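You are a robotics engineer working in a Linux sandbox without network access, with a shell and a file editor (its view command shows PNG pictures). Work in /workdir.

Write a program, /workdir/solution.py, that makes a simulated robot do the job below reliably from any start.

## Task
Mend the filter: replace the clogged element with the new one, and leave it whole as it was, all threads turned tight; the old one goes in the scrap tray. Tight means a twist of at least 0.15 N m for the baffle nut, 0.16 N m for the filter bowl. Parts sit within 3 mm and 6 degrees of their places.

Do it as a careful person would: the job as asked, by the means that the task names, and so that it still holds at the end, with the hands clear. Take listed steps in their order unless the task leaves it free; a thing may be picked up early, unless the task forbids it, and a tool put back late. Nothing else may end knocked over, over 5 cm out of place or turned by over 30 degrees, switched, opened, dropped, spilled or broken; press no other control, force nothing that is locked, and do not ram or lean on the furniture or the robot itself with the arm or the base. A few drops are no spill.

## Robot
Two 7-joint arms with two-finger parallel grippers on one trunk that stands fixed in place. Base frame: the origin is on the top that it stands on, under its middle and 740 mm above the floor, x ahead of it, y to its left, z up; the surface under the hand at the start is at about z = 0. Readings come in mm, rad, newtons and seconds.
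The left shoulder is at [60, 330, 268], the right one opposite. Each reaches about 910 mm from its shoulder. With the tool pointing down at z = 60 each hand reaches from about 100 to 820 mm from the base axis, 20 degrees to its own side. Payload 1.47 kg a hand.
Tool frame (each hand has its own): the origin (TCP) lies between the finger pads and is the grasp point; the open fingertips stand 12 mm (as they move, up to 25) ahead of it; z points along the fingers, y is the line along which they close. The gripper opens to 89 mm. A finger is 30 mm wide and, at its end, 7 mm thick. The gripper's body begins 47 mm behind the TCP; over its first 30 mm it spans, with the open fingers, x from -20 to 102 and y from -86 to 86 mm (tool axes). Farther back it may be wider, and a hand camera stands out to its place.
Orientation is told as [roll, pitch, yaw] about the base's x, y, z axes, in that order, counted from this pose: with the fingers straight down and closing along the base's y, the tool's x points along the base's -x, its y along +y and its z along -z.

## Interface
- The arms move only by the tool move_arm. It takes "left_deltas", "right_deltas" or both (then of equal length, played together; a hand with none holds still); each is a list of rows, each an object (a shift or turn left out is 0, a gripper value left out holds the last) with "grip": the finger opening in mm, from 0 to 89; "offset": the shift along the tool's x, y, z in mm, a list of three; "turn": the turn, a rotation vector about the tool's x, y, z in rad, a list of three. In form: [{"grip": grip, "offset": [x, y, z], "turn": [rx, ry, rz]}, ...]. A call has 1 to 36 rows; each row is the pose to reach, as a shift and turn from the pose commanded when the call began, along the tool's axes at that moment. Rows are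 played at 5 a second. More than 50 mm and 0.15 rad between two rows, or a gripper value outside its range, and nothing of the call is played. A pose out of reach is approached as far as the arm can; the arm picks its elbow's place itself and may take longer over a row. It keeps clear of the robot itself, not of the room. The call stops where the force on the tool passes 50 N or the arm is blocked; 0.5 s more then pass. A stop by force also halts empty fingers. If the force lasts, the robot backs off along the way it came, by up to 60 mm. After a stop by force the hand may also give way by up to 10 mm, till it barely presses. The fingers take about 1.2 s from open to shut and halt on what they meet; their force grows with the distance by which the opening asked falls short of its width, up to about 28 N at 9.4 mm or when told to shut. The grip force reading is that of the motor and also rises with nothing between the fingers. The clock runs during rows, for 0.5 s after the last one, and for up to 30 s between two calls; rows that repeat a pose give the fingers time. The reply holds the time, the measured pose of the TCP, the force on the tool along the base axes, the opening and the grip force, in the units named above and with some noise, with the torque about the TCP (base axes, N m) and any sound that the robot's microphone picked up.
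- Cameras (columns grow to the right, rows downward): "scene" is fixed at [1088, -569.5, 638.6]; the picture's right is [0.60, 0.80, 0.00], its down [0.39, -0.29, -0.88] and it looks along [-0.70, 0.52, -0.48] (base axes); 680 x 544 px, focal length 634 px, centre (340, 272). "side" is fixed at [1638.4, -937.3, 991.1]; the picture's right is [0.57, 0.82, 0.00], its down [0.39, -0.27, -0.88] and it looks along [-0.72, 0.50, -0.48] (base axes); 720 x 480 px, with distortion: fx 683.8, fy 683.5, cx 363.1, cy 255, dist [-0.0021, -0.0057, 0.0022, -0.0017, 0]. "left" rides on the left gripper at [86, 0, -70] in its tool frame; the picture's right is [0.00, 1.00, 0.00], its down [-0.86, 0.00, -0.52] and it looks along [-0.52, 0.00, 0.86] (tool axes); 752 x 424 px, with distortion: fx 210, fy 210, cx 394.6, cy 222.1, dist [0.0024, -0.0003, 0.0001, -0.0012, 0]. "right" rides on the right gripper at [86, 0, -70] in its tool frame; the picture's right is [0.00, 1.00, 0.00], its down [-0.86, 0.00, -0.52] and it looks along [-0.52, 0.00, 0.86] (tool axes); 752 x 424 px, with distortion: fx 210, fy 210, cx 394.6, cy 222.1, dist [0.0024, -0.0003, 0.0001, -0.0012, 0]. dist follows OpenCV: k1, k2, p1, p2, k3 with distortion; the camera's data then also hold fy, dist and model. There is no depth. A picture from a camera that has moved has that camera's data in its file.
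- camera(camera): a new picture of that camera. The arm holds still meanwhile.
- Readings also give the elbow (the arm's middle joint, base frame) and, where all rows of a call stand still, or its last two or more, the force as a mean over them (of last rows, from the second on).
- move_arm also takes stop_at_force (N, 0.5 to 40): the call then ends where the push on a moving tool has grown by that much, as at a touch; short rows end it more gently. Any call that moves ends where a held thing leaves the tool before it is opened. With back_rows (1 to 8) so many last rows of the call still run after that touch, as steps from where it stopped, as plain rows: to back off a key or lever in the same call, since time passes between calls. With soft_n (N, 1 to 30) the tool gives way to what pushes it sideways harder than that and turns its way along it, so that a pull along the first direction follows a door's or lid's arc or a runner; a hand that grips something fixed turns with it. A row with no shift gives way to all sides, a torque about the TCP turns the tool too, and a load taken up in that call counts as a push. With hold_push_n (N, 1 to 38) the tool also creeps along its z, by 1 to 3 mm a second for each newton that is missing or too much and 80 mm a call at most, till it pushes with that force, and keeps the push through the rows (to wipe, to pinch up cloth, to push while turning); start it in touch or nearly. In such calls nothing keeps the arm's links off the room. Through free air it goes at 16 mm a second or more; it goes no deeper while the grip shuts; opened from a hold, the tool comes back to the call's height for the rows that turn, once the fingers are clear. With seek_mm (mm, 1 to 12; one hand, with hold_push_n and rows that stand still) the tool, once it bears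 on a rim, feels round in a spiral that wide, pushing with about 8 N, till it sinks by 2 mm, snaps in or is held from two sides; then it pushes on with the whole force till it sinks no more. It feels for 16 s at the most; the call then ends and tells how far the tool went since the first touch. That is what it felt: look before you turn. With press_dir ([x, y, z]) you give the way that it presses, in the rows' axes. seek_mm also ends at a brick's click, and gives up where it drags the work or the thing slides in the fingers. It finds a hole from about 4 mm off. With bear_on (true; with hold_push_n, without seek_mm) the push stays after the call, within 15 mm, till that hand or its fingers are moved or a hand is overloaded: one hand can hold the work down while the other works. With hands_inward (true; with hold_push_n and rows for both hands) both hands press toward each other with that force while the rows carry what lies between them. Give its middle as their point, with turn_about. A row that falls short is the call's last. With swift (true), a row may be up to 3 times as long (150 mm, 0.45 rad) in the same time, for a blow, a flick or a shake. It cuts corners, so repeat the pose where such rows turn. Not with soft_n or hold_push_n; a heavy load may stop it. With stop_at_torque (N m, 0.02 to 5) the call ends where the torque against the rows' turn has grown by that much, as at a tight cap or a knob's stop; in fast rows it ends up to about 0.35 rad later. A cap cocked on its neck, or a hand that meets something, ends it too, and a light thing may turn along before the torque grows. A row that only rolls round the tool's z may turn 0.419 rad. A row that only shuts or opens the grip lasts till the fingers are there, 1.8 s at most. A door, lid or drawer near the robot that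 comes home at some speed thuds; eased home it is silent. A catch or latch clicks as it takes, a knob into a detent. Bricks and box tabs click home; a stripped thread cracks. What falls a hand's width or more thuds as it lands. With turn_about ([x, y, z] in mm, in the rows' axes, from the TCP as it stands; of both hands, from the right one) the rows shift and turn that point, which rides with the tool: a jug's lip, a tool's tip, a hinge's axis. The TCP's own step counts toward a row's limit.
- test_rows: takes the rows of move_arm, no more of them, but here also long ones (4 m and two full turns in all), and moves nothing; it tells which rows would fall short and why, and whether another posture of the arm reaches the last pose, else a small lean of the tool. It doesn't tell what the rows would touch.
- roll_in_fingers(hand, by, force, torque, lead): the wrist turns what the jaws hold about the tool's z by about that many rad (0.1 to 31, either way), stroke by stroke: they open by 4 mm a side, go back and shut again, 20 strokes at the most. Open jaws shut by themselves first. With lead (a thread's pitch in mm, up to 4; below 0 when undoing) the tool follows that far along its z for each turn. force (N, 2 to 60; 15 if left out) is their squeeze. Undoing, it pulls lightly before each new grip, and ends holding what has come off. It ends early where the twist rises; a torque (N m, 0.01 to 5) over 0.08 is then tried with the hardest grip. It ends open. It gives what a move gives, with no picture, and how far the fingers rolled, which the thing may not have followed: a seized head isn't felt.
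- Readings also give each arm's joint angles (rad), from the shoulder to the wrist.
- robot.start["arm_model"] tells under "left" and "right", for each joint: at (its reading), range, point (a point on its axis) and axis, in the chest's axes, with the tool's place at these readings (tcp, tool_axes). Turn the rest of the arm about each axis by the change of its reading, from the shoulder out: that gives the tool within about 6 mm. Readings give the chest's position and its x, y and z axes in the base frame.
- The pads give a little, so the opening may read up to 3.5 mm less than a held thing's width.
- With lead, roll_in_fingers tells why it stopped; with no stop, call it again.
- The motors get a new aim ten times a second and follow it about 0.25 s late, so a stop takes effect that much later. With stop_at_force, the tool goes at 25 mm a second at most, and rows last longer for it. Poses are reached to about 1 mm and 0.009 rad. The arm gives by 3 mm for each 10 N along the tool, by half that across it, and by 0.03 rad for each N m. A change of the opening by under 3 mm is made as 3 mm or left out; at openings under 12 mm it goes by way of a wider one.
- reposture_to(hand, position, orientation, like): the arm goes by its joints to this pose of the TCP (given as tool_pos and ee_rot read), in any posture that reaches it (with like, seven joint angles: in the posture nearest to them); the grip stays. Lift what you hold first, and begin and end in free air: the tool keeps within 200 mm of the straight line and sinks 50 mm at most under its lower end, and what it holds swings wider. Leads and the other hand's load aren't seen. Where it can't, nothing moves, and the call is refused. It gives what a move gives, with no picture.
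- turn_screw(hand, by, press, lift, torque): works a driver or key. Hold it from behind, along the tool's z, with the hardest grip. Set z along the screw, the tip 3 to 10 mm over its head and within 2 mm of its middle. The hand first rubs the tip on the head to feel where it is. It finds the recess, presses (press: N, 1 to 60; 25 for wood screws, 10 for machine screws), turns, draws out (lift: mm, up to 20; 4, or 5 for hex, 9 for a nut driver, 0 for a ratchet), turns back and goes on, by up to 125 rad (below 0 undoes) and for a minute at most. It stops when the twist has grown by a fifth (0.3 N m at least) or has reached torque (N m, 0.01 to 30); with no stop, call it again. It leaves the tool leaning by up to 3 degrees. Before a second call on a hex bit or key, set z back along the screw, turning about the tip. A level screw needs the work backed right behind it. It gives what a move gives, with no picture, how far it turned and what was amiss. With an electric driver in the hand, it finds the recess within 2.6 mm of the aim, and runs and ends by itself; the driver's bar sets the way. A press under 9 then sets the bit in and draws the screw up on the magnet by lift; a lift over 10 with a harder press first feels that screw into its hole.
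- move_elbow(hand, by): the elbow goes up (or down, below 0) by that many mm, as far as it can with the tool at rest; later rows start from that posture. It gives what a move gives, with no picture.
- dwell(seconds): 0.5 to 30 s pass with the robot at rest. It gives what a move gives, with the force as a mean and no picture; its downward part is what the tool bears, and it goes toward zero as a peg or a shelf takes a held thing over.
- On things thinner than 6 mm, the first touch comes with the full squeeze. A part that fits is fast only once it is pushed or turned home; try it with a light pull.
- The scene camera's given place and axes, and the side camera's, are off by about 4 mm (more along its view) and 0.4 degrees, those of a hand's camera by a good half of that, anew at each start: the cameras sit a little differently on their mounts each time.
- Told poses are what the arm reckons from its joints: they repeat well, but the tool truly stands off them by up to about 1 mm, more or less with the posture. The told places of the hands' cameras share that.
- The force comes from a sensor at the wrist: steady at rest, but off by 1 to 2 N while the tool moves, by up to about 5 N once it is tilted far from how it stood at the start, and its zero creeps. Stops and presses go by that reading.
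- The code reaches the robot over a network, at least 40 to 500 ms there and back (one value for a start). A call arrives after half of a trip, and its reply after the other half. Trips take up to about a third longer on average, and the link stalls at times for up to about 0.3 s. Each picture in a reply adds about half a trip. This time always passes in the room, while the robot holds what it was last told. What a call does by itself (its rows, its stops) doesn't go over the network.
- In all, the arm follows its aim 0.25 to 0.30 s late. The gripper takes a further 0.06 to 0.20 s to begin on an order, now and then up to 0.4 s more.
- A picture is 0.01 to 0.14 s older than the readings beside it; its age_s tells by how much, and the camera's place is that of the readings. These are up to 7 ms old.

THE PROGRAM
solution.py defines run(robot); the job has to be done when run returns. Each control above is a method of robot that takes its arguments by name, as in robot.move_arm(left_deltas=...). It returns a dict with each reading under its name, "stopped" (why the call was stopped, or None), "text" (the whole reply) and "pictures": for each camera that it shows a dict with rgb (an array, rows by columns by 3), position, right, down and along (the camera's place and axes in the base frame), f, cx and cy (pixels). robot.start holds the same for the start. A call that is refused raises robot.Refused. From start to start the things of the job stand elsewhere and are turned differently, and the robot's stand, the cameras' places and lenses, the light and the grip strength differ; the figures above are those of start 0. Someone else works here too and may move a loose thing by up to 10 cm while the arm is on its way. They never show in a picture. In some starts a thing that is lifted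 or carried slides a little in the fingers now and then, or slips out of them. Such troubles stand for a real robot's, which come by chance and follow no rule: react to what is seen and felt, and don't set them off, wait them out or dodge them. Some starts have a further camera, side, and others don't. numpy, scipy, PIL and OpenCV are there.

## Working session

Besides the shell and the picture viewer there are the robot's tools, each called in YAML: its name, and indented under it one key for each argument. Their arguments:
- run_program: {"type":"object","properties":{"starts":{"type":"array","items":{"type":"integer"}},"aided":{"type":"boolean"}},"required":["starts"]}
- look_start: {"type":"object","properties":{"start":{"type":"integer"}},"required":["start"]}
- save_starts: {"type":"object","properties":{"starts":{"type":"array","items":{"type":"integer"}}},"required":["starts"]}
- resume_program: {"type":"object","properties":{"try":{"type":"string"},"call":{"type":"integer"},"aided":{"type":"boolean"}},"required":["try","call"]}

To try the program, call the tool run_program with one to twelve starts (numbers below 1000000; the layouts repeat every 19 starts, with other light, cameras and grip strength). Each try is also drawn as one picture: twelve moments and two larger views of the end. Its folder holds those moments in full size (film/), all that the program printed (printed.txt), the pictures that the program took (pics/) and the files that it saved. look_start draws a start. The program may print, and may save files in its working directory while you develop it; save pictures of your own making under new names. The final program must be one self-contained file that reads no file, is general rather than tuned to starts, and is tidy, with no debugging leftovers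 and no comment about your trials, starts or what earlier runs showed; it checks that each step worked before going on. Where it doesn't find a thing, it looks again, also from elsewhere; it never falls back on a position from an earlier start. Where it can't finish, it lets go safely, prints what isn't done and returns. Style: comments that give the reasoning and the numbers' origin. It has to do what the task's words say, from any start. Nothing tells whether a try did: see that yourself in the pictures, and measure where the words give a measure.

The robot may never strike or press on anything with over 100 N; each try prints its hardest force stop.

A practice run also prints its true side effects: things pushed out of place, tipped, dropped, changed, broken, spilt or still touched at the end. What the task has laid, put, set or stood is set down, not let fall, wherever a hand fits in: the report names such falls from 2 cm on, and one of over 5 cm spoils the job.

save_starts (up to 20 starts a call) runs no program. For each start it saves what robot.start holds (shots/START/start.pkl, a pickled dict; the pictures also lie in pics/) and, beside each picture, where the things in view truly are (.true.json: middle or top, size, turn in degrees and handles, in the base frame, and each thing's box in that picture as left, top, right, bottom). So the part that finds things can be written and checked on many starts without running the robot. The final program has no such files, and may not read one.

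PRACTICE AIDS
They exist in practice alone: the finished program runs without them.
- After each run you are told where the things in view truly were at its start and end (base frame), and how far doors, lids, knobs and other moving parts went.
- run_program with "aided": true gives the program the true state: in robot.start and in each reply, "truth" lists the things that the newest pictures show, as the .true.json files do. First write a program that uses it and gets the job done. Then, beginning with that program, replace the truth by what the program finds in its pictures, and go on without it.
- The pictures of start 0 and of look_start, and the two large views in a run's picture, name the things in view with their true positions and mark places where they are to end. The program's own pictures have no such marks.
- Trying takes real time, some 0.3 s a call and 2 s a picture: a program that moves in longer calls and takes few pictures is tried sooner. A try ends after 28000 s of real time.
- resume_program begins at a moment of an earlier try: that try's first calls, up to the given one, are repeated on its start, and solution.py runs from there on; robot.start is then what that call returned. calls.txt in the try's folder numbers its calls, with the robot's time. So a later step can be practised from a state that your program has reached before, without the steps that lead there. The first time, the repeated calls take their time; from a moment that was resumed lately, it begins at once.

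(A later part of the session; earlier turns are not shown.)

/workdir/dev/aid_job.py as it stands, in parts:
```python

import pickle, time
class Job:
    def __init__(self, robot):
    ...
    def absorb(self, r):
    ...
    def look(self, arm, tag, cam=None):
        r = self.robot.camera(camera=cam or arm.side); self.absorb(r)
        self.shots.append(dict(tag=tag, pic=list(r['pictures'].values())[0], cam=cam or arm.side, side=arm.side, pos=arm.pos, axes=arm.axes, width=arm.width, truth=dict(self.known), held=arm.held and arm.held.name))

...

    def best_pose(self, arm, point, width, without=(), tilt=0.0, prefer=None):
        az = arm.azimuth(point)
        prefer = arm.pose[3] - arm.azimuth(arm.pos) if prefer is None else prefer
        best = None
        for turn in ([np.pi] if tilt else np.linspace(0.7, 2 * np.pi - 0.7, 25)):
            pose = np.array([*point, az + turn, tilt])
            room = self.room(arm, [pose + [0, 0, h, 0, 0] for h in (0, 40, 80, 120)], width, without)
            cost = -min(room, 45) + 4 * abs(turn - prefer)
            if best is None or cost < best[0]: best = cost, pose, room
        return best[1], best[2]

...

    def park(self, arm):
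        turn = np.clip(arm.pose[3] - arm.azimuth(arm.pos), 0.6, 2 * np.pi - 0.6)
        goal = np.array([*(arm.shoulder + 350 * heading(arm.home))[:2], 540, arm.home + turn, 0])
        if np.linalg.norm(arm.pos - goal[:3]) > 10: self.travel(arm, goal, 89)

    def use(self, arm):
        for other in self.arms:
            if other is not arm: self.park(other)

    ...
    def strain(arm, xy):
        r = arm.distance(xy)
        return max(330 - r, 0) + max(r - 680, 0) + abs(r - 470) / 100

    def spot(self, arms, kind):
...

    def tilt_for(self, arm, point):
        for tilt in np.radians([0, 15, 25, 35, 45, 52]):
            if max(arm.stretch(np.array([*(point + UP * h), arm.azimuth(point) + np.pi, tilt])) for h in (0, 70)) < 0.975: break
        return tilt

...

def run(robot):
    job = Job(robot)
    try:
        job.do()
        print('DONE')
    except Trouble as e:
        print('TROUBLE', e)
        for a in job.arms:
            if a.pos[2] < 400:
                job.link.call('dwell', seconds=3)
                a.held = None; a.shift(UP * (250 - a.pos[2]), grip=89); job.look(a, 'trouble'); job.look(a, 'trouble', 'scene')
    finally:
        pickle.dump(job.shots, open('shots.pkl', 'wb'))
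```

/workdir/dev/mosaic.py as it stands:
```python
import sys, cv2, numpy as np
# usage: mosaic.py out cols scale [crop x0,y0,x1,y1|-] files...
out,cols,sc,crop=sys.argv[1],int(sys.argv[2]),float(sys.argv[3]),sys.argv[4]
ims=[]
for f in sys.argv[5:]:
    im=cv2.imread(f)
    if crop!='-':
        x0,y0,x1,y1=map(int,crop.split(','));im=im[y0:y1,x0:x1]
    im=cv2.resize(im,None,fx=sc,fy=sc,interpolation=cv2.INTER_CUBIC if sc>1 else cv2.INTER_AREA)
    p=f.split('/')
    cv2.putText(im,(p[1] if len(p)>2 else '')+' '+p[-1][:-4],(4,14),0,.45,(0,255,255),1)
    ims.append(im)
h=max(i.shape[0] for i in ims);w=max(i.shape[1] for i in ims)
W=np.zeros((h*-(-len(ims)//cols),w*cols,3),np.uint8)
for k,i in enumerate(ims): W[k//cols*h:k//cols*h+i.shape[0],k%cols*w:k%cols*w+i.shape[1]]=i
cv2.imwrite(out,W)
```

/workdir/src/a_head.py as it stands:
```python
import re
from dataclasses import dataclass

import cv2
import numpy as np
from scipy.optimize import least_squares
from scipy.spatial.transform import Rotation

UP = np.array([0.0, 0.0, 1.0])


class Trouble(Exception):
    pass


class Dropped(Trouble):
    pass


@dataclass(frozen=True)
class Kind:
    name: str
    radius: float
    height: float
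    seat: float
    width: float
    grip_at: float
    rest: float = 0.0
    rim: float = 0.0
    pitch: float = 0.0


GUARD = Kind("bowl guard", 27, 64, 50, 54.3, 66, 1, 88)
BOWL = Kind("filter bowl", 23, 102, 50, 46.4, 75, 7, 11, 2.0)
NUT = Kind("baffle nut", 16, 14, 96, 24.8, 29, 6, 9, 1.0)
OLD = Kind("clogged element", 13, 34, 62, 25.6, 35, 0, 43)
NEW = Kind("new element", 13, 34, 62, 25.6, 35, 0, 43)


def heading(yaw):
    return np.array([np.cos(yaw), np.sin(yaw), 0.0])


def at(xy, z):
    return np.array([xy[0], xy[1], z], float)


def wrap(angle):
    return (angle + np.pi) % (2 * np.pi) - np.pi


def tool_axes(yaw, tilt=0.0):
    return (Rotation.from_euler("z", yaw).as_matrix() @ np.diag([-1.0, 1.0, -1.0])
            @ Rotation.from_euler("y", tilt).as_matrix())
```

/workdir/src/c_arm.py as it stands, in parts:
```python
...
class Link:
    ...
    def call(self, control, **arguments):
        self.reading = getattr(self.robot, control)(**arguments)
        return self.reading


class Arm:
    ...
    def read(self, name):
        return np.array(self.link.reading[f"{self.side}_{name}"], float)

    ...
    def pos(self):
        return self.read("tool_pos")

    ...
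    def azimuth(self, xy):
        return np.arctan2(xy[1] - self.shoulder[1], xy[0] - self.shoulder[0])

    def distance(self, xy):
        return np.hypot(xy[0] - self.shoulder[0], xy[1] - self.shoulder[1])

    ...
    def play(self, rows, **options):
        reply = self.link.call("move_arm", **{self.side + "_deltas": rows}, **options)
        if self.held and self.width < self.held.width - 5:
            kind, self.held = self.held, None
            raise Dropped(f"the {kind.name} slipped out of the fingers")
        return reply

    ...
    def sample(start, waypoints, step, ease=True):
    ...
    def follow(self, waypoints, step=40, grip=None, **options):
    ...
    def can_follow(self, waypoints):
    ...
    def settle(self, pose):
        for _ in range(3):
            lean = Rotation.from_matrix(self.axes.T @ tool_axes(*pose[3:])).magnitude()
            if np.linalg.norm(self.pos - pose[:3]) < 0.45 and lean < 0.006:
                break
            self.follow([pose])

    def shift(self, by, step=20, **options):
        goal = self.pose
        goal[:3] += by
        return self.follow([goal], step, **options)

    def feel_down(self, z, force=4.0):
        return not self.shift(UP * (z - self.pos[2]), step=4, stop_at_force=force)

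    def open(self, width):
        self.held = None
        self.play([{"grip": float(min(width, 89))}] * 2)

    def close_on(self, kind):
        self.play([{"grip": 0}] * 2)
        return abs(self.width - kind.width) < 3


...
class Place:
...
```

run_program:
  starts: [3]
  aided: true

```text
start 3: the program ran to its end; ended at 41 s after 130 calls; force stops 0; side effects: none; picture: runs/016_start3/film.png
truly, at the start (base frame, mm): new element middle [369.0, -247.0, 17.0], turned -152.0 degrees; baffle nut middle [172.0, -182.0, 103.0], turned -45.0 degrees; filter bowl middle [172.0, -182.0, 101.0], turned -45.0 degrees; bowl guard middle [172.0, -182.0, 82.0], turned -45.0 degrees; clogged element middle [172.0, -182.0, 79.0], turned -45.0 degrees; filter scrap top [108.0, 106.0, 4.0], turned -74.0 degrees; leaflet middle [474.0, 41.0, 133.0], turned -48.0 degrees
truly, at the end (base frame, mm): new element middle [369.0, -247.0, 17.0], turned -152.0 degrees; baffle nut middle [172.0, -182.0, 103.0], turned -45.0 degrees; filter bowl middle [172.0, -182.0, 101.0], turned -45.0 degrees; bowl guard middle [172.0, -182.0, 82.0], turned -45.0 degrees; clogged element middle [172.0, -182.0, 79.0], turned -45.0 degrees; filter scrap top [108.0, 106.0, 4.0], turned -74.0 degrees; scrap tray middle [108.0, 106.0, 15.0], turned -74.0 degrees; leaflet middle [474.0, 41.0, 133.0], turned -48.0 degrees
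6 rad-161 out-226) 
230 ................XXXXXX right hand would fall short: row 4, 5 (row 4: the arm would meet the robot's body; short by 0.0 mm and 0.89 rad; another posture of the arm reaches the last pose)
  16.5 r move [171.3, -182.1, 200.1, 2.22, -0.0] w=88.8 F=[-0.2, 0.1, -0.2] elb=(r185 rad-181 out-205) 
200 ................XXXXXX right hand would fall short: row 4, 5 (row 4: the arm would meet the robot's body; short by 0.0 mm and 1.082 rad; another posture of the arm reaches the last pose)
  19.2 r move [172.4, -182.4, 200.2, 2.23, 0.0] w=88.8 F=[-0.1, -0.1, 0.0] elb=(r186 rad-184 out-203) 
125 ................XXXXXX right hand would fall short: row 4, 5 (row 4: the arm would meet the robot's body; short by 0.0 mm and 0.942 rad; another posture of the arm reaches the last pose)
  22.1 r move [171.5, -181.1, 199.9, 2.22, 0.0] w=88.8 F=[-0.1, -0.1, -0.3] elb=(r186 rad-183 out-205) 
97 ................XXXXXX right hand would fall short: row 4, 5 (row 4: the arm would meet the robot's body; short by 0.0 mm and 1.152 rad; another posture of the arm reaches the last pose)
  24.7 r move [172.7, -182.4, 199.9, 2.22, -0.0] w=88.8 F=[-0.1, 0.0, 0.1] elb=(r186 rad-182 out-203) 
[ 0.176 -1.311  0.545  2.862  0.525  1.557  1.241] [-211.9 -351.1  386.8]
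  27.6 r move [171.5, -182.1, 199.9, 2.92, -0.0] w=88.8 F=[0.1, 0.1, -0.2] elb=(r185 rad-211 out-152) 
[ 0.38  -1.23   0.417  2.885  0.4    1.466  0.703] [-188.9 -406.9  411.3]
  29.8 r move [172.4, -181.6, 199.8, 3.42, 0.01] w=88.8 F=[0.2, 0.1, -0.4] elb=(r186 rad-226 out-114) 
[ 0.522 -1.183  0.323  2.894  0.298  1.414  0.323] [-167.  -441.1  425.1]
  31.9 r move [171.8, -182.0, 199.8, 3.92, -0.0] w=88.8 F=[0.0, 0.2, -0.2] elb=(r185 rad-235 out-74) 
[ 0.661 -1.147  0.209  2.899  0.195  1.388 -0.066] [-141.2 -473.   434.9]
  34.2 r move [172.2, -181.9, 200.3, 4.43, -0.0] w=88.8 F=[-0.1, 0.1, -0.3] elb=(r186 rad-239 out-35) 
[ 0.803 -1.126  0.101  2.899  0.089  1.37  -0.457] [-112.  -499.8  442.1]
  36.2 r move [172.2, -182.1, 200.2, 4.92, -0.0] w=88.8 F=[0.0, 0.0, -0.1] elb=(r186 rad-241 out5) 
[ 0.939 -1.124 -0.012  2.902 -0.012  1.363 -0.846] [ -82.  -524.9  442.1]
  38.4 r move [172.0, -182.1, 199.9, 5.42, 0.0] w=88.8 F=[0.1, 0.2, -0.1] elb=(r186 rad-240 out43) 
[ 1.075 -1.134 -0.126  2.902 -0.115  1.372 -1.237] [ -50.1 -547.2  439. ]
  40.7 r move [171.7, -182.2, 199.8, 5.93, -0.0] w=88.8 F=[0.0, 0.1, -0.3] elb=(r185 rad-235 out82) 
[ 1.211 -1.161 -0.23   2.901 -0.216  1.391 -1.628] [ -15.8 -566.9  432.1]
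```

```bash
cd /workdir; cut -c1-250 runs/016_start3/printed.txt | head -20;python3 dev/mosaic.py pics/m.png 2 0.7 - $(ls runs/016_start3/pics/*scene.png | tail -2) $(ls runs/016_start3/pics/*side.png | tail -2)
```

```text
  3.1 l move [322.5, 99.0, 540.1, 0.0, -0.0] w=88.8 F=[0.1, -0.2, 0.1] elb=(r350 rad1 out-14) 
  9.3 r move [171.9, -182.0, 299.9, 2.22, 0.0] w=88.8 F=[0.0, 0.1, -0.1] elb=(r186 rad-146 out-221) 
[ 0.021 -1.251  0.435  2.56   0.417  1.78   1.178] [-203.9 -313.2  405. ]
  10.2 r move [172.1, -182.0, 300.1, 2.22, -0.0] w=88.8 F=[0.0, 0.1, 0.2] elb=(r186 rad-145 out-219) 
300 ................XX..XX right hand would fall short: row 4, 5 (row 4: the arm would meet the robot's body; short by 0.0 mm and 0.332 rad; another posture of the arm reaches the last pose)
  13.5 r move [172.5, -181.9, 230.0, 2.22, -0.0] w=88.8 F=[0.1, 0.1, 0.0] elb=(r186 rad-161 out-226) 
230 ................XXXXXX right hand would fall short: row 4, 5 (row 4: the arm would meet the robot's body; short by 0.0 mm and 0.89 rad; another posture of the arm reaches the last pose)
  16.5 r move [171.3, -182.1, 200.1, 2.22, -0.0] w=88.8 F=[-0.2, 0.1, -0.2] elb=(r185 rad-181 out-205) 
200 ................XXXXXX right hand would fall short: row 4, 5 (row 4: the arm would meet the robot's body; short by 0.0 mm and 1.082 rad; another posture of the arm reaches the last pose)
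  19.2 r move [172.4, -182.4, 200.2, 2.23, 0.0] w=88.8 F=[-0.1, -0.1, 0.0] elb=(r186 rad-184 out-203) 
125 ................XXXXXX right hand would fall short: row 4, 5 (row 4: the arm would meet the robot's body; short by 0.0 mm and 0.942 rad; another posture of the arm reaches the last pose)
  22.1 r move [171.5, -181.1, 199.9, 2.22, 0.0] w=88.8 F=[-0.1, -0.1, -0.3] elb=(r186 rad-183 out-205) 
97 ................XXXXXX right hand would fall short: row 4, 5 (row 4: the arm would meet the robot's body; short by 0.0 mm and 1.152 rad; another posture of the arm reaches the last pose)
  24.7 r move [172.7, -182.4, 199.9, 2.22, -0.0] w=88.8 F=[-0.1, 0.0, 0.1] elb=(r186 rad-182 out-203) 
[ 0.176 -1.311  0.545  2.862  0.525  1.557  1.241] [-211.9 -351.1  386.8]
  27.6 r move [171.5, -182.1, 199.9, 2.92, -0.0] w=88.8 F=[0.1, 0.1, -0.2] elb=(r185 rad-211 out-152) 
[ 0.38  -1.23   0.417  2.885  0.4    1.466  0.703] [-188.9 -406.9  411.3]
  29.8 r move [172.4, -181.6, 199.8, 3.42, 0.01] w=88.8 F=[0.2, 0.1, -0.4] elb=(r186 rad-226 out-114) 
[ 0.522 -1.183  0.323  2.894  0.298  1.414  0.323] [-167.  -441.1  425.1]
  31.9 r move [171.8, -182.0, 199.8, 3.92, -0.0] w=88.8 F=[0.0, 0.2, -0.2] elb=(r185 rad-235 out-74) 
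```

```bash
cd /workdir
python3 - <<'E'
import pickle,cv2,numpy as np
S=pickle.load(open('runs/014_start8/shots.pkl','rb'))
for i,s in enumerate(S): print(i,s['tag'],s['held'],np.round(s['pos']),s['width'])
print({k:(v if k!='rgb' else v.shape) for k,v in S[3]['pic'].items()})
idx=[i for i,s in enumerate(S) if s['tag'] in('before_pick','gripped','before_on')]
ims=[cv2.resize(S[i]['pic']['rgb'][90:330,275:515,::-1],None,fx=1.3,fy=1.3,interpolation=cv2.INTER_CUBIC) for i in idx]
cv2.imwrite('pics/m.png',np.vstack([np.hstack(ims[k::3]) for k in range(3)]))
E
```

```text
0 park None [ 348. -132.  540.] 89.0
1 park_scene None [ 348. -132.  540.] 89.0
2 cal None [600.  57. 230.] 89.0
3 cal None [600.  57. 190.] 89.0
4 cal None [600.  57. 216.] 89.0
5 cal None [600.  56. 175.] 89.0
6 before_off None [600.  57. 197.] 80.0
7 lifted bowl guard [600.  56. 238.] 54.4
8 before_put bowl guard [449.  60. 112.] 54.4
9 after_put None [450.  60. 127.] 73.9
10 before_off None [599.  57. 197.] 71.0
11 lifted filter bowl [600.  57. 205.] 45.4
12 before_put filter bowl [640. 202. 120.] 45.4
13 after_put None [641. 202. 137.] 65.9
14 before_off None [599.  57. 155.] 51.2
15 lifted baffle nut [600.  57. 154.] 23.7
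16 before_put baffle nut [434. 188.  74.] 23.7
17 after_put None [434. 188.  91.] 45.1
18 before_off None [599.  56. 150.] 51.2
19 lifted clogged element [600.  56. 160.] 26.2
20 before_put clogged element [847.   6.  76.] 26.2
21 after_put None [847.   5.  91.] 45.1
22 before_pick None [538. 174.  96.] 55.0
23 gripped new element [538. 174.  35.] 26.9
24 before_on new element [600.  57. 156.] 26.9
25 after_on None [600.  58. 150.] 46.1
26 before_pick None [435. 187.  74.] 54.7
27 gripped baffle nut [435. 187.  29.] 24.0
28 before_on baffle nut [601.  58. 149.] 24.0
29 after_on None [600.  57. 155.] 37.8
30 before_pick None [640. 201. 162.] 76.5
31 gripped filter bowl [640. 201.  75.] 46.7
32 before_on filter bowl [600.  57. 200.] 46.7
33 after_on None [600.  57. 198.] 70.1
34 before_pick None [449.  60. 123.] 83.8
35 gripped bowl guard [449.  60.  66.] 54.1
36 before_on bowl guard [601.  58. 233.] 54.1
37 after_on None [601.  57. 194.] 73.6
{'position': array([629.7, -23. , 260.5]), 'right': array([-0.9363, -0.3513,  0.0011]), 'down': array([-0.3001,  0.8017,  0.517 ]), 'along': array([-0.1824,  0.4837, -0.856 ]), 'f': 210.0, 'cx': 394.6, 'cy': 222.1, 'fy': 210.0, 'dist': array([ 0.0024, -0.0003,  0.0001, -0.0012,  0.    ]), 'model': 'radial', 'age_s': 0.032, 'rgb': (424, 752, 3)}
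```

View /workdir/pics/m.png

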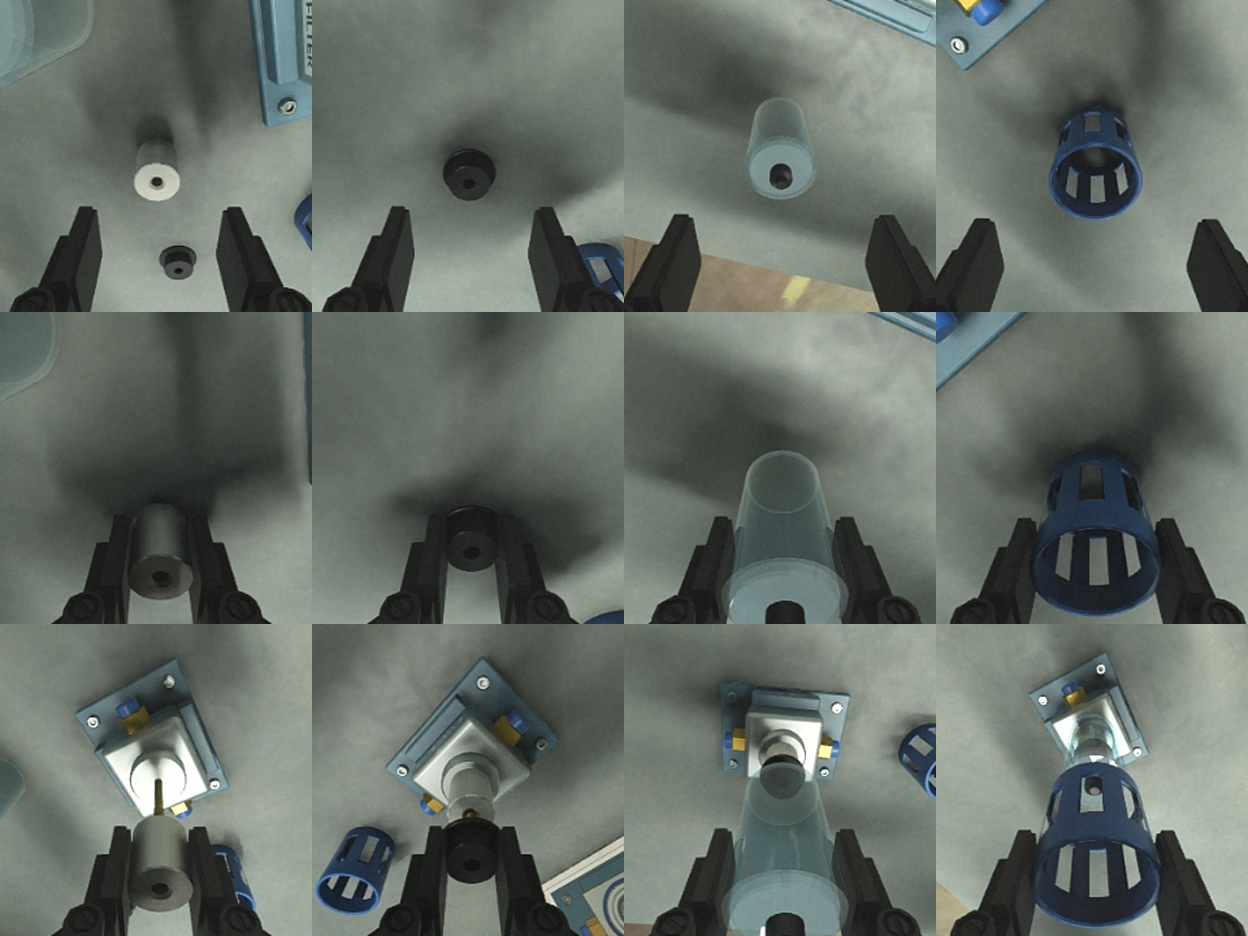

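```bash
cd /workdir && python3 - <<'E'
s=open('dev/aid_job.py').read()
a=s.index("    def best_pose(")
b=s.index("    def park(")
new='''    def route(self, arm, goal, width):
        start = arm.pose
        want = min(25, self.room(arm, [start], width) - 1, self.room(arm, [goal], width) - 1)
        for height in np.arange(min(start[2], goal[2]), 460, 20):
            a, b = start.copy(), goal.copy()
            a[2], b[2] = max(a[2], height), max(b[2], height)
            if self.room(arm, arm.sample(a, [b], 20, ease=False), width) >= want:
                return [p for p, keep in ((a, a[2] > start[2] + 1), (b, b[2] > goal[2] + 1), (goal, True)) if keep]
        return None

    def plan(self, arm, point, hover, width, tilts=(0.0,), without=(), ahead=12.0):
        """point lies `ahead` of the TCP"""
        az = arm.azimuth(point)
        now = arm.pose[3] - arm.azimuth(arm.pos)
        options = []
        for tilt in tilts:
            for turn in np.linspace(0.7, 2 * np.pi - 0.7, 17):
                pose = np.array([*(point - ahead * tool_axes(az + turn, tilt)[:, 2]), az + turn, tilt])
                column = [pose + [0, 0, h, 0, 0] for h in (0, hover / 2, hover)]
                room = self.room(arm, column, width, without)
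                if room > 3 and max(map(arm.stretch, column)) < 0.975:
                    options.append((4 * abs(turn - now) + 60 * abs(tilt) - min(room, 35), room, pose))
        options.sort(key=lambda o: o[0])
        for n, (_, room, pose) in enumerate(options[:60]):
            way = self.route(arm, pose + [0, 0, hover, 0, 0], width)
            if way and arm.can_follow(way + [pose]):
                print(f'   plan {arm.side} try {n} of {len(options)} room {room:.0f} psi {pose[3]-az:.2f} tilt {pose[4]:.2f} r {arm.distance(point):.0f}')
                return way, pose
        print('   no plan', arm.side, point, len(options), getattr(arm, 'why', '')[:160])
        return None

    def travel(self, arm, way, grip=None):
        if not arm.follow(way, 30 if arm.held else 40, grip): raise Trouble('stopped on the way')

'''
s=s[:a]+new+s[b:]
s=s.replace("if np.linalg.norm(arm.pos - goal[:3]) > 10: self.travel(arm, goal, 89)","if np.linalg.norm(arm.pos - goal[:3]) > 10: self.travel(arm, self.route(arm, goal, 89), 89)")
s=s.replace("return max(330 - r, 0) + max(r - 680, 0) + abs(r - 470) / 100","return max(300 - r, 0) + max(r - 680, 0) + abs(r - 450) / 100")
a=s.index("    def tilt_for(")
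b=s.index("def run(robot)")
new='''    TILTS = tuple(np.radians([0, 15, -15, 28, -25, 40, 50]))

    def put_down(self, arm, xy, floor=0.0, without=(), tilts=None):
        kind = arm.held
        plan = self.plan(arm, at(xy, floor + kind.grip_at - 12), 45, kind.width + 20, tilts or (arm.grip_tilt,), without)
        if not plan: return False
        way, pose = plan
        self.travel(arm, way); self.look(arm, 'before_put')
        arm.shift(-UP * 28)
        arm.feel_down(pose[2] - 20)
        arm.open(kind.width + 20)
        self.bench.loose[kind] = Place(at(xy, floor), UP)
        arm.shift(UP * 60, 30); self.look(arm, 'after_put')
        return True

    def pick(self, arm, kind, tilts=(0.0,)):
        for _ in range(4):
            xy = self.bench.loose[kind].foot
            plan = self.plan(arm, at(xy, kind.grip_at - 12), kind.height - kind.grip_at + 60, kind.width + 24, tilts, (kind,))
            if not plan: return False
            way, pose = plan
            self.travel(arm, way, min(89, kind.width + 30)); self.look(arm, 'before_pick')
            if self.known[kind.name]['tilt'] > 10: raise Trouble('lying')
            if np.linalg.norm(xy[:2] - self.bench.loose[kind].foot[:2]) > 3: continue
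            arm.settle(way[-1])
            arm.shift(-UP * 30)
            if not arm.feel_down(pose[2], 6) and arm.close_on(kind): break
            arm.open(kind.width + 30); arm.shift(UP * 60); self.look(arm, 'missed')
        else: raise Trouble('no grip')
        arm.held = kind; arm.grip_tilt = pose[4]; del self.bench.loose[kind]
        self.look(arm, 'gripped')
        arm.shift(UP * 30)
        return True

    def over_filter(self, arm, z, low, width):
        plan = self.plan(arm, at(self.bench.filter, low - 12), z - low, width, without=('filter',))
        if not plan: raise Trouble('filter out of reach')
        self.travel(arm, plan[0], None if arm.held else width)
        return plan[0][-1]

    def take_off(self, arm, kind):
        pose = self.over_filter(arm, self.bench.stack_top + 45, kind.seat + kind.grip_at, min(89, kind.width + 26)); self.look(arm, 'before_off')
        arm.settle(pose)
        arm.feel_down(kind.seat + kind.grip_at, 8)
        if not arm.close_on(kind): raise Trouble('no grip')
        if kind.pitch:
            for _ in range(6):
                r = self.link.call('roll_in_fingers', hand=arm.side, by=-31, force=30, lead=-kind.pitch)
                if r['stopped']: break
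            if abs(arm.width - kind.width) > 3: raise Trouble('not off')
        arm.held = kind; arm.grip_tilt = 0.0
        self.look(arm, 'gripped_on')
        top = {GUARD: 152, BOWL: 110, NUT: 105, OLD: 105}[kind]
        arm.shift(UP * 20, 5)
        arm.shift(UP * (top + 20 + kind.grip_at - arm.pos[2]), 20)
        self.bench.stack_top = top
        self.look(arm, 'lifted')

    def put_on(self, arm, kind):
        if not self.pick(arm, kind): raise Trouble('cannot pick')
        pose = self.over_filter(arm, self.bench.stack_top + 15 + kind.grip_at, kind.seat + kind.grip_at, arm.width); self.look(arm, 'before_on')
        rel = np.array(self.known[kind.name]['centre']) - arm.pos - UP * kind.height / 2
        if np.hypot(*rel[:2]) < 1.5: rel[:2] = 0
        pose[:2] -= rel[:2]; arm.settle(pose)
        arm.feel_down(kind.seat - rel[2] - 5, 3)
        high = arm.pos[2] + rel[2] - kind.seat - kind.rest
        print('high', kind.name, high)
        if high > 1.8:
            arm.play([{}] * 5, hold_push_n=6, seek_mm=4)
        if kind.pitch:
            arm.held = None
            for _ in range(6):
                r = self.link.call('roll_in_fingers', hand=arm.side, by=31, force=30, lead=kind.pitch, torque=0.22)
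                if r['stopped']: break
            self.link.call('roll_in_fingers', hand=arm.side, by=1.5, force=30, lead=kind.pitch, torque=0.3)
        else:
            if kind is GUARD:
                for _ in range(12):
                    r = arm.play([{'offset': [0, 0, 1.5]}] * 2)
                    if 'snap' in r['text']: break
                self.look(arm, 'pushed')
            arm.open(kind.width + 20)
        self.bench.stack_top = max(self.bench.stack_top, kind.seat + kind.height)
        arm.shift(UP * (self.bench.stack_top + 45 - arm.pos[2])); self.look(arm, 'after_on')

    def begin(self):
        g = self.known['bowl guard']; b = self.bench
        b.filter = np.array([*g['centre'][:2], np.radians(g['yaw'])])
        self.main = main = min(self.arms, key=lambda a: a.distance(b.filter))
        self.helper = helper = [a for a in self.arms if a is not main][0]
        for name, p in self.robot.start['pictures'].items():
            a = self.arms[name == 'right']
            self.shots.append(dict(tag='start', pic=p, cam=name, side=a.side, pos=a.pos, axes=a.axes, width=a.width, truth=dict(self.known), held=None))
        for a in self.arms: self.park(a)
        for a in self.arms: self.look(a, 'park')
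        self.look(helper, 'park', 'scene')
        b.loose[NEW] = None; self.absorb({})
        az = main.azimuth(b.filter)
        turns = [(1.0, 260), (2.1, 195), (3.2, 245), (4.3, 180)]
        if main.pose[3] - main.azimuth(main.pos) > np.pi: turns = [(2 * np.pi - t, z) for t, z in turns]
        for turn, z in turns:
            way = self.route(main, np.array([*b.filter[:2], z, az + turn, 0]), 89)
            if not main.can_follow(way): print('CAL REFUSED', main.why[:200]); continue
            self.travel(main, way, 89); self.look(main, 'cal')

    def to_tray(self, arm):
        b = self.bench
        u, v = heading(b.tray[2])[:2], heading(b.tray[2] + np.pi / 2)[:2]
        other = [a for a in self.arms if a is not arm][0]
        spots = [b.tray[:2] + i * u + j * v for i in (-30, 0, 30) for j in (-15, 0, 15)]
        spots.sort(key=lambda p: self.strain(arm, p) + max(300 - other.distance(p), 0) + 0.2 * np.linalg.norm(p - b.tray[:2]))
        return self.put_down(arm, spots[0], 4, (), self.TILTS)

    def fetch(self):
        main, helper = self.main, self.helper
        if self.plan(main, at(self.bench.loose[NEW].foot, 23), 60, 50, without=(NEW,)): return
        for arm in (main, helper):
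            self.use(arm)
            if self.pick(arm, NEW, self.TILTS):
                if not self.put_down(arm, self.spot({main, arm}, NEW)): raise Trouble('cannot put')
                self.use(main); return
        raise Trouble('new element out of reach')

    def do(self):
        self.begin(); main = self.main
        for kind in (GUARD, BOWL, NUT):
            self.take_off(main, kind)
            if not self.put_down(main, self.spot([main], kind)): raise Trouble('cannot put')
        self.take_off(main, OLD)
        if not self.to_tray(main): raise Trouble('tray')
        self.fetch()
        for kind in (NEW, NUT, BOWL, GUARD):
            self.put_on(main, kind)
        main.shift(UP * 60)

    def quick(self):
        self.begin(); main = self.main
        self.take_off(main, GUARD)
        if not self.put_down(main, self.spot([main], GUARD)): raise Trouble('cannot put')
        self.fetch()
        self.pick(main, NEW)
        if not self.to_tray(main): raise Trouble('tray')
        self.put_on(main, GUARD)


'''
s=s[:a]+new+s[b:]
s=s.replace("job.do()","job.quick() if QUICK else job.do()").replace("import pickle, time","import pickle, time\nQUICK = True")
s=s.replace("""                a.held = None; a.shift(UP * (250 - a.pos[2]), grip=89); job.look(a, 'trouble'); job.look(a, 'trouble', 'scene')""","""                a.held = None; job.look(a, 'trouble'); a.shift(UP * (250 - a.pos[2]), grip=89); job.look(a, 'trouble'); job.look(a, 'trouble', 'scene')""")
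s=s.replace("'side': 0","")
open('dev/aid_job.py','w').write(s)
E
cat src/a_head.py src/c_arm.py dev/aid_job.py > solution.py
```

```text
(no output)
```

run_program:
  starts: [1,18,16,6]
  aided: true

```text
start 1: the program ran to its end; ended at 72 s after 54 calls; force stops 0; side effects: none; picture: runs/017_start1/film.png
truly, at the start (base frame, mm): new element middle [429.0, -139.0, 17.0], turned 120.0 degrees; baffle nut middle [207.0, -76.0, 103.0], turned -45.0 degrees; filter bowl middle [207.0, -76.0, 101.0], turned -45.0 degrees; bowl guard middle [207.0, -76.0, 82.0], turned -45.0 degrees; clogged element middle [207.0, -76.0, 79.0], turned -45.0 degrees; filter scrap top [85.0, 149.0, 4.0], turned -34.0 degrees; leaflet middle [490.0, 75.0, 133.0], turned -60.0 degrees
truly, at the end (base frame, mm): new element middle [430.0, -138.0, 17.0], turned 121.0 degrees; baffle nut middle [207.0, -76.0, 103.0], turned -45.0 degrees; filter bowl middle [207.0, -76.0, 101.0], turned -45.0 degrees; bowl guard middle [300.0, 14.0, 32.0], turned -33.0 degrees; clogged element middle [207.0, -76.0, 79.0], turned -45.0 degrees; filter scrap top [85.0, 149.0, 4.0], turned -34.0 degrees; leaflet middle [490.0, 75.0, 133.0], turned -60.0 degrees
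=[-0.2, -0.2, -0.1] elb=(r292 rad-113 out-102) 
  30.6 r move [207.0, -76.8, 116.5, 2.97, -0.01] w=80.1 F=[0.1, -0.3, -0.1] elb=(r293 rad-74 out-83) 
  33.1 r move [207.0, -75.6, 116.9, 2.97, -0.0] w=54.4 F=[-1.0, 2.9, 1.5] elb=(r294 rad-74 out-83) 
  35.5 r move [206.7, -76.5, 135.9, 2.97, -0.0] w=54.4 F=[-0.2, 0.1, -0.5] elb=(r293 rad-86 out-90) rel=[ 0.4 -0.5 34.9] tilt=0 ['heard: pop']
  38.1 r move [207.1, -76.3, 238.5, 2.97, -0.0] w=54.4 F=[-0.1, -0.1, -0.4] elb=(r293 rad-118 out-105) rel=[-0.  -0.2 34.5] tilt=0 
   plan right try 0 of 17 room 36 psi 2.23 tilt 0.00 r 420
  42.5 r move [298.9, 14.4, 110.2, 3.19, 0.0] w=54.4 F=[0.1, 0.0, 0.1] elb=(r419 rad57 out3) rel=[ 0.1  0.4 35.2] tilt=0 
  44.1 r move [298.9, 14.2, 82.5, 3.19, 0.0] w=54.4 F=[0.0, -0.1, -0.4] elb=(r419 rad75 out15) rel=[ 0.1  0.2 35.5] tilt=0 
  46.0 r move [299.6, 14.7, 67.1, 3.19, 0.0] w=54.4 F=[-0.1, -0.1, 0.4] elb=(r420 rad86 out23) rel=[ 0.4  0.7 35.1] tilt=0 ["stopped in row 6 (right hand): the force on the tool changed by as much as was asked; the commanded pose now lies on the row's line, as far along as t"]
  47.4 r move [299.6, 14.7, 67.1, 3.19, 0.0] w=74.0 F=[0.0, 0.1, -0.1] elb=(r420 rad86 out23) 
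  49.0 r move [299.0, 14.6, 127.1, 3.19, 0.0] w=74.0 F=[0.1, -0.1, 0.1] elb=(r419 rad47 out-4) 
   plan right try 0 of 17 room 33 psi 1.62 tilt 0.00 r 416
   plan right try 0 of 17 room 33 psi 1.62 tilt 0.00 r 416
  53.1 r move [429.8, -138.9, 94.7, 2.09, 0.0] w=55.9 F=[-0.2, -0.1, -0.1] elb=(r416 rad65 out4) 
  54.3 r move [428.2, -139.2, 93.8, 2.09, 0.0] w=55.9 F=[-0.1, 0.0, 0.0] elb=(r415 rad63 out4) 
  55.3 r move [429.7, -139.1, 93.8, 2.09, 0.0] w=55.9 F=[-0.1, -0.2, 0.1] elb=(r416 rad64 out4) 
  56.4 r move [429.2, -138.7, 94.1, 2.1, -0.0] w=55.9 F=[-0.4, 0.0, -0.2] elb=(r416 rad65 out4) 
  57.8 r move [428.7, -139.0, 64.3, 2.09, -0.0] w=55.9 F=[-0.3, 0.1, 0.2] elb=(r415 rad85 out13) 
  60.2 r move [429.2, -139.2, 34.9, 2.09, -0.01] w=55.9 F=[0.0, 0.0, -0.2] elb=(r416 rad107 out20) 
  62.0 r move [429.2, -139.2, 35.0, 2.09, -0.01] w=25.7 F=[-0.1, 0.0, 0.0] elb=(r416 rad107 out20) 
  63.6 r move [429.0, -138.5, 65.0, 2.09, -0.0] w=25.7 F=[0.1, -0.1, -0.2] elb=(r416 rad86 out12) rel=[-0.4 -0.3 18. ] tilt=1 
   no plan right [101.48323362 119.78864931  27.        ] 0 every row is in reach
TROUBLE tray
MOVED new element [429.0, -138.0, 47.0] -> [430.0, -138.0, 17.0] 0 121.0
  71.3 r move [428.4, -139.3, 250.2, 2.09, -0.01] w=88.7 F=[-0.2, 0.1, -0.3] elb=(r415 rad-6 out-20)

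start 18: the program ran to its end; ended at 103 s after 85 calls; force stops 0; side effects: none; picture: runs/017_start18/film.png
truly, at the start (base frame, mm): new element middle [194.0, -278.0, 17.0], turned -4.0 degrees; baffle nut middle [193.0, -50.0, 103.0], turned -90.0 degrees; filter bowl middle [193.0, -50.0, 101.0], turned -90.0 degrees; bowl guard middle [193.0, -50.0, 82.0], turned -90.0 degrees; clogged element middle [193.0, -50.0, 79.0], turned -90.0 degrees; filter scrap top [284.0, 227.0, 4.0], turned -55.0 degrees; leaflet middle [501.0, -48.0, 133.0], turned -93.0 degrees; scrap tray middle [284.0, 227.0, 15.0], turned -55.0 degrees
truly, at the end (base frame, mm): new element middle [319.0, -17.0, 17.0], turned 63.0 degrees; baffle nut middle [193.0, -50.0, 103.0], turned -90.0 degrees; filter bowl middle [193.0, -50.0, 101.0], turned -90.0 degrees; bowl guard middle [195.0, 100.0, 32.0], turned -82.0 degrees; clogged element middle [193.0, -50.0, 79.0], turned -90.0 degrees; filter scrap top [284.0, 227.0, 4.0], turned -55.0 degrees; leaflet middle [501.0, -48.0, 133.0], turned -93.0 degrees; scrap tray middle [284.0, 227.0, 15.0], turned -55.0 degrees
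 81 room 40 psi 2.53 tilt -0.26 r 144
  59.3 r move [196.9, -279.6, 94.0, 2.9, -0.26] w=55.1 F=[0.0, 0.4, 0.1] elb=(r146 rad-197 out33) 
  60.6 r move [197.7, -277.9, 94.0, 2.9, -0.26] w=55.1 F=[-0.2, 0.5, -0.1] elb=(r147 rad-196 out32) 
  61.8 r move [197.4, -279.1, 94.0, 2.9, -0.27] w=55.1 F=[0.1, 0.6, 0.4] elb=(r147 rad-195 out32) 
  62.9 r move [196.7, -279.2, 92.8, 2.9, -0.26] w=55.1 F=[0.6, 0.6, 0.2] elb=(r146 rad-200 out32) 
  64.4 r move [196.4, -278.5, 63.4, 2.9, -0.26] w=55.1 F=[0.2, 0.3, -0.1] elb=(r146 rad-170 out30) 
  66.9 r move [196.7, -279.2, 34.6, 2.91, -0.26] w=55.1 F=[0.6, 0.6, 0.2] elb=(r146 rad-134 out72) 
  68.6 r move [196.7, -279.1, 34.7, 2.91, -0.26] w=26.7 F=[0.4, 0.6, 0.3] elb=(r146 rad-134 out72) 
  70.4 r move [197.0, -278.8, 64.5, 2.9, -0.26] w=26.7 F=[0.3, 0.3, -0.2] elb=(r146 rad-177 out76) rel=[ 1.5 -0.1 17.7] tilt=0 
   plan right try 0 of 16 room 34 psi 3.14 tilt -0.26 r 406
  76.5 r move [320.7, -14.4, 80.4, 4.02, -0.26] w=26.7 F=[0.2, 0.6, 0.0] elb=(r409 rad113 out-28) rel=[ 1.4  0.3 17.6] tilt=0 
  78.3 r move [320.9, -14.7, 52.1, 4.02, -0.26] w=26.7 F=[0.2, 0.6, 0.4] elb=(r409 rad129 out-34) rel=[ 1.5 -0.  17.3] tilt=0 
  80.4 r move [320.7, -14.2, 34.4, 4.02, -0.26] w=26.7 F=[0.3, 0.3, 1.1] elb=(r410 rad141 out-38) rel=[ 1.3  0.5 17.7] tilt=0 ["stopped in row 7 (right hand): the force on the tool changed by as much as was asked; the commanded pose now lies on the row's line, as far along as t"]
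  81.9 r move [320.7, -14.2, 34.3, 4.02, -0.26] w=45.5 F=[0.7, 0.5, 0.4] elb=(r410 rad141 out-38) 
  83.6 r move [321.1, -14.8, 94.4, 4.02, -0.26] w=45.5 F=[-0.1, 0.7, 0.2] elb=(r409 rad106 out-23) 
   plan right try 0 of 16 room 38 psi 2.84 tilt 0.00 r 406
  86.0 r move [319.1, -17.0, 94.2, 3.72, -0.0] w=55.7 F=[0.2, 0.4, 0.2] elb=(r406 rad57 out-2) 
  87.8 r move [319.2, -17.2, 64.0, 3.72, -0.01] w=55.7 F=[0.4, 0.1, 0.3] elb=(r406 rad79 out-12) 
  90.3 r move [319.1, -16.8, 34.8, 3.72, -0.01] w=55.7 F=[0.6, 0.4, 0.2] elb=(r406 rad102 out-23) 
  92.2 r move [319.1, -16.8, 34.9, 3.72, -0.01] w=26.7 F=[0.6, 0.3, 0.1] elb=(r406 rad102 out-23) 
  94.0 r move [319.1, -17.3, 64.9, 3.72, -0.01] w=26.7 F=[0.3, 0.3, -0.3] elb=(r406 rad78 out-12) rel=[ 0.2 -0.3 17.9] tilt=0 
   no plan right [313.49457375 211.02908522  27.        ] 0 every row is in reach
TROUBLE tray
MOVED new element [319.0, -17.0, 47.0] -> [319.0, -17.0, 17.0] 0 63.0
  101.9 r move [318.1, -17.3, 250.0, 3.72, -0.0] w=88.7 F=[0.5, 0.6, 0.0] elb=(r405 rad-14 out31)

start 16: the program ran to its end; ended at 93 s after 54 calls; force stops 0; side effects: none; picture: runs/017_start16/film.png
truly, at the start (base frame, mm): new element middle [657.0, 134.0, 17.0], turned -49.0 degrees; baffle nut middle [600.0, 57.0, 103.0], turned 180.0 degrees; filter bowl middle [600.0, 57.0, 101.0], turned 180.0 degrees; bowl guard middle [600.0, 57.0, 82.0], turned 180.0 degrees; clogged element middle [600.0, 57.0, 79.0], turned 180.0 degrees; filter scrap top [888.0, 127.0, 4.0], turned 147.0 degrees
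truly, at the end (base frame, mm): new element middle [657.0, 135.0, 17.0], turned -54.0 degrees; baffle nut middle [600.0, 57.0, 103.0], turned 180.0 degrees; filter bowl middle [600.0, 57.0, 101.0], turned 180.0 degrees; bowl guard middle [597.0, -73.0, 32.0], turned -173.0 degrees; clogged element middle [600.0, 57.0, 79.0], turned 180.0 degrees; filter scrap top [888.0, 127.0, 4.0], turned 147.0 degrees; scrap tray middle [888.0, 127.0, 15.0], turned 147.0 degrees; leaflet middle [698.0, -268.0, 133.0], turned -173.0 degrees
] elb=(r605 rad190 out-84) 
  39.2 l move [599.8, 56.3, 115.6, 3.89, -0.0] w=79.9 F=[-0.2, 0.1, -0.1] elb=(r605 rad204 out-96) 
  41.5 l move [599.7, 56.6, 115.9, 3.89, -0.0] w=54.0 F=[-0.4, 0.1, 0.3] elb=(r605 rad204 out-96) 
  44.7 l move [600.1, 56.6, 136.0, 3.89, -0.0] w=54.0 F=[0.0, -0.1, -0.3] elb=(r605 rad200 out-94) rel=[ 0.3 -0.4 34. ] tilt=0 ['heard: pop']
  47.9 l move [599.9, 57.0, 237.5, 3.89, -0.0] w=54.0 F=[0.1, 0.2, -0.3] elb=(r605 rad186 out-76) rel=[ 0.1  0.  33.5] tilt=0 
   plan left try 0 of 15 room 36 psi 4.67 tilt 0.00 r 670
  53.7 l move [595.7, -73.2, 110.6, 4.02, -0.0] w=54.0 F=[0.1, 0.0, -0.2] elb=(r670 rad255 out-75) rel=[ 0.4  0.3 33.6] tilt=0 
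  56.2 l move [596.2, -72.8, 82.3, 4.02, -0.0] w=54.0 F=[-0.2, -0.2, -0.4] elb=(r671 rad257 out-78) rel=[ 0.5  0.6 33.3] tilt=0 
  58.5 l move [596.5, -72.4, 65.9, 4.02, -0.0] w=54.0 F=[-0.2, 0.2, 0.6] elb=(r671 rad260 out-79) rel=[ 0.7  0.1 33.9] tilt=0 ["stopped in row 7 (left hand): the force on the tool changed by as much as was asked; the commanded pose now lies on the row's line, as far along as th"]
  60.7 l move [596.4, -72.5, 65.8, 4.02, -0.0] w=73.6 F=[-0.1, 0.0, 0.1] elb=(r671 rad260 out-79) 
  62.6 l move [596.2, -73.2, 126.0, 4.02, 0.0] w=73.6 F=[-0.1, 0.0, -0.1] elb=(r671 rad253 out-71) 
   plan left try 0 of 4 room 12 psi 4.97 tilt 0.00 r 628
   plan left try 0 of 4 room 12 psi 4.97 tilt 0.00 r 628
  69.0 l move [655.8, 134.7, 94.1, 4.66, -0.0] w=55.5 F=[0.0, 0.0, -0.1] elb=(r627 rad226 out-106) 
  71.1 l move [656.3, 133.8, 93.9, 4.66, -0.0] w=55.5 F=[0.0, 0.0, -0.4] elb=(r628 rad226 out-106) 
  72.5 l move [657.9, 133.6, 94.1, 4.66, 0.01] w=55.5 F=[-0.3, 0.2, -0.1] elb=(r629 rad228 out-106) 
  73.9 l move [657.1, 134.3, 94.0, 4.65, -0.0] w=55.5 F=[0.0, -0.1, 0.1] elb=(r628 rad227 out-109) 
  75.8 l move [656.6, 134.1, 63.2, 4.65, -0.0] w=55.5 F=[0.0, 0.1, -0.3] elb=(r628 rad233 out-110) 
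  78.5 l move [656.5, 134.1, 35.9, 4.65, -0.0] w=55.5 F=[0.2, -0.1, 0.0] elb=(r628 rad240 out-111) 
  80.5 l move [656.5, 134.2, 36.0, 4.65, -0.0] w=26.3 F=[0.0, 0.0, -0.1] elb=(r628 rad240 out-111) 
  83.1 l move [657.2, 134.2, 65.6, 4.65, -0.0] w=26.3 F=[-0.1, 0.2, -0.5] elb=(r628 rad233 out-109) rel=[-0.2 -0.2 18.6] tilt=0 
   no plan left [854.67029744 130.75911253  27.        ] 0 every row is in reach
TROUBLE tray
MOVED new element [657.0, 134.0, 46.0] -> [657.0, 135.0, 17.0] 0 -54.0
  91.9 l move [656.1, 134.3, 250.4, 4.65, -0.0] w=88.8 F=[0.0, 0.3, -0.3] elb=(r627 rad209 out-80)

start 6: the program ran to its end; ended at 56 s after 38 calls; force stops 0; side effects: none; picture: runs/017_start6/film.png
truly, at the start (base frame, mm): new element middle [128.0, -91.0, 17.0], turned 119.0 degrees; baffle nut middle [193.0, -150.0, 103.0], turned -90.0 degrees; filter bowl middle [193.0, -150.0, 101.0], turned -90.0 degrees; bowl guard middle [193.0, -150.0, 82.0], turned -90.0 degrees; clogged element middle [193.0, -150.0, 79.0], turned -90.0 degrees; filter scrap top [192.0, 142.0, 4.0], turned -113.0 degrees; leaflet middle [590.0, -84.0, 133.0], turned -80.0 degrees
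truly, at the end (base frame, mm): new element middle [128.0, -91.0, 17.0], turned 119.0 degrees; baffle nut middle [193.0, -150.0, 103.0], turned -90.0 degrees; filter bowl middle [193.0, -150.0, 101.0], turned -90.0 degrees; bowl guard middle [323.0, -151.0, 32.0], turned -109.0 degrees; clogged element middle [193.0, -150.0, 79.0], turned -90.0 degrees; filter scrap top [192.0, 142.0, 4.0], turned -113.0 degrees
295.8, 540.1, 5.78, -0.0] w=88.8 F=[0.1, 0.0, -0.1] elb=(r349 rad18 out75) 
  9.8 r move [192.9, -149.9, 260.9, 6.22, 0.01] w=88.8 F=[0.0, 0.1, 0.1] elb=(r224 rad-189 out104) 
  13.9 r move [193.3, -149.5, 195.2, 5.12, -0.0] w=88.8 F=[0.0, -0.1, 0.0] elb=(r224 rad-199 out27) 
  18.0 r move [192.4, -149.7, 245.2, 4.02, 0.01] w=88.8 F=[0.1, -0.1, 0.1] elb=(r224 rad-202 out-48) 
  22.1 r move [192.6, -150.1, 179.3, 2.92, -0.0] w=88.8 F=[0.1, 0.0, 0.1] elb=(r223 rad-184 out-113) 
   plan right try 0 of 17 room 66 psi 1.92 tilt 0.00 r 224
  23.7 r move [192.9, -150.5, 197.3, 2.86, 0.0] w=80.1 F=[0.2, 0.0, -0.2] elb=(r223 rad-186 out-119) 
  25.1 r move [193.3, -149.4, 197.2, 2.85, -0.0] w=80.1 F=[0.0, 0.0, 0.0] elb=(r224 rad-184 out-119) 
  26.2 r move [192.9, -150.6, 197.2, 2.85, -0.0] w=80.1 F=[0.0, 0.0, -0.1] elb=(r223 rad-186 out-119) 
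  27.3 r move [193.1, -149.8, 196.6, 2.86, 0.0] w=80.1 F=[0.1, 0.0, 0.1] elb=(r224 rad-185 out-118) 
  32.4 r move [193.3, -149.8, 116.0, 2.86, 0.0] w=80.1 F=[0.4, 0.0, 0.1] elb=(r224 rad-163 out-104) 
  34.2 r move [193.2, -149.9, 116.2, 2.86, 0.0] w=54.3 F=[0.2, -0.1, 0.3] elb=(r224 rad-163 out-104) 
  36.8 r move [193.2, -150.3, 136.3, 2.86, 0.0] w=54.3 F=[0.2, 0.1, -0.3] elb=(r224 rad-175 out-109) rel=[-0.4 -0.1 34.3] tilt=0 ['heard: pop']
  39.3 r move [192.9, -149.5, 237.6, 2.86, 0.0] w=54.0 F=[0.3, -0.1, -0.4] elb=(r224 rad-185 out-121) rel=[ 0.2  0.3 33.6] tilt=0 
   plan right try 0 of 16 room 41 psi 1.92 tilt 0.00 r 319
  44.1 r move [323.6, -150.2, 111.1, 2.52, 0.0] w=54.0 F=[0.0, 0.0, -0.4] elb=(r319 rad-43 out-46) rel=[-0.6  0.3 34.1] tilt=0 
  45.9 r move [322.9, -150.0, 83.1, 2.52, 0.0] w=54.0 F=[0.2, 0.0, -0.3] elb=(r319 rad-18 out-37) rel=[ 0.1  0.1 34.1] tilt=0 
  47.9 r move [323.8, -150.5, 65.9, 2.52, 0.0] w=54.0 F=[-0.1, -0.3, 0.6] elb=(r319 rad-1 out-29) rel=[-0.5  0.7 33.9] tilt=0 ["stopped in row 7 (right hand): the force on the tool changed by as much as was asked; the commanded pose now lies on the row's line, as far along as t"]
  49.5 r move [323.9, -150.4, 65.9, 2.52, 0.0] w=73.5 F=[0.4, 0.0, -0.1] elb=(r319 rad0 out-29) 
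  51.1 r move [323.3, -150.4, 126.1, 2.52, 0.0] w=73.5 F=[0.2, -0.1, -0.1] elb=(r319 rad-54 out-50) 
   no plan right [128. -91.  23.] 0 every row is in reach
   no plan right [128. -91.  23.] 0 every row is in reach
  56.0 r move [409.6, -293.9, 540.0, 2.02, 0.0] w=88.8 F=[0.2, 0.0, 0.0] elb=(r351 rad3 out-9) 
   no plan left [128. -91.  23.] 1 
TROUBLE new element out of reach
```

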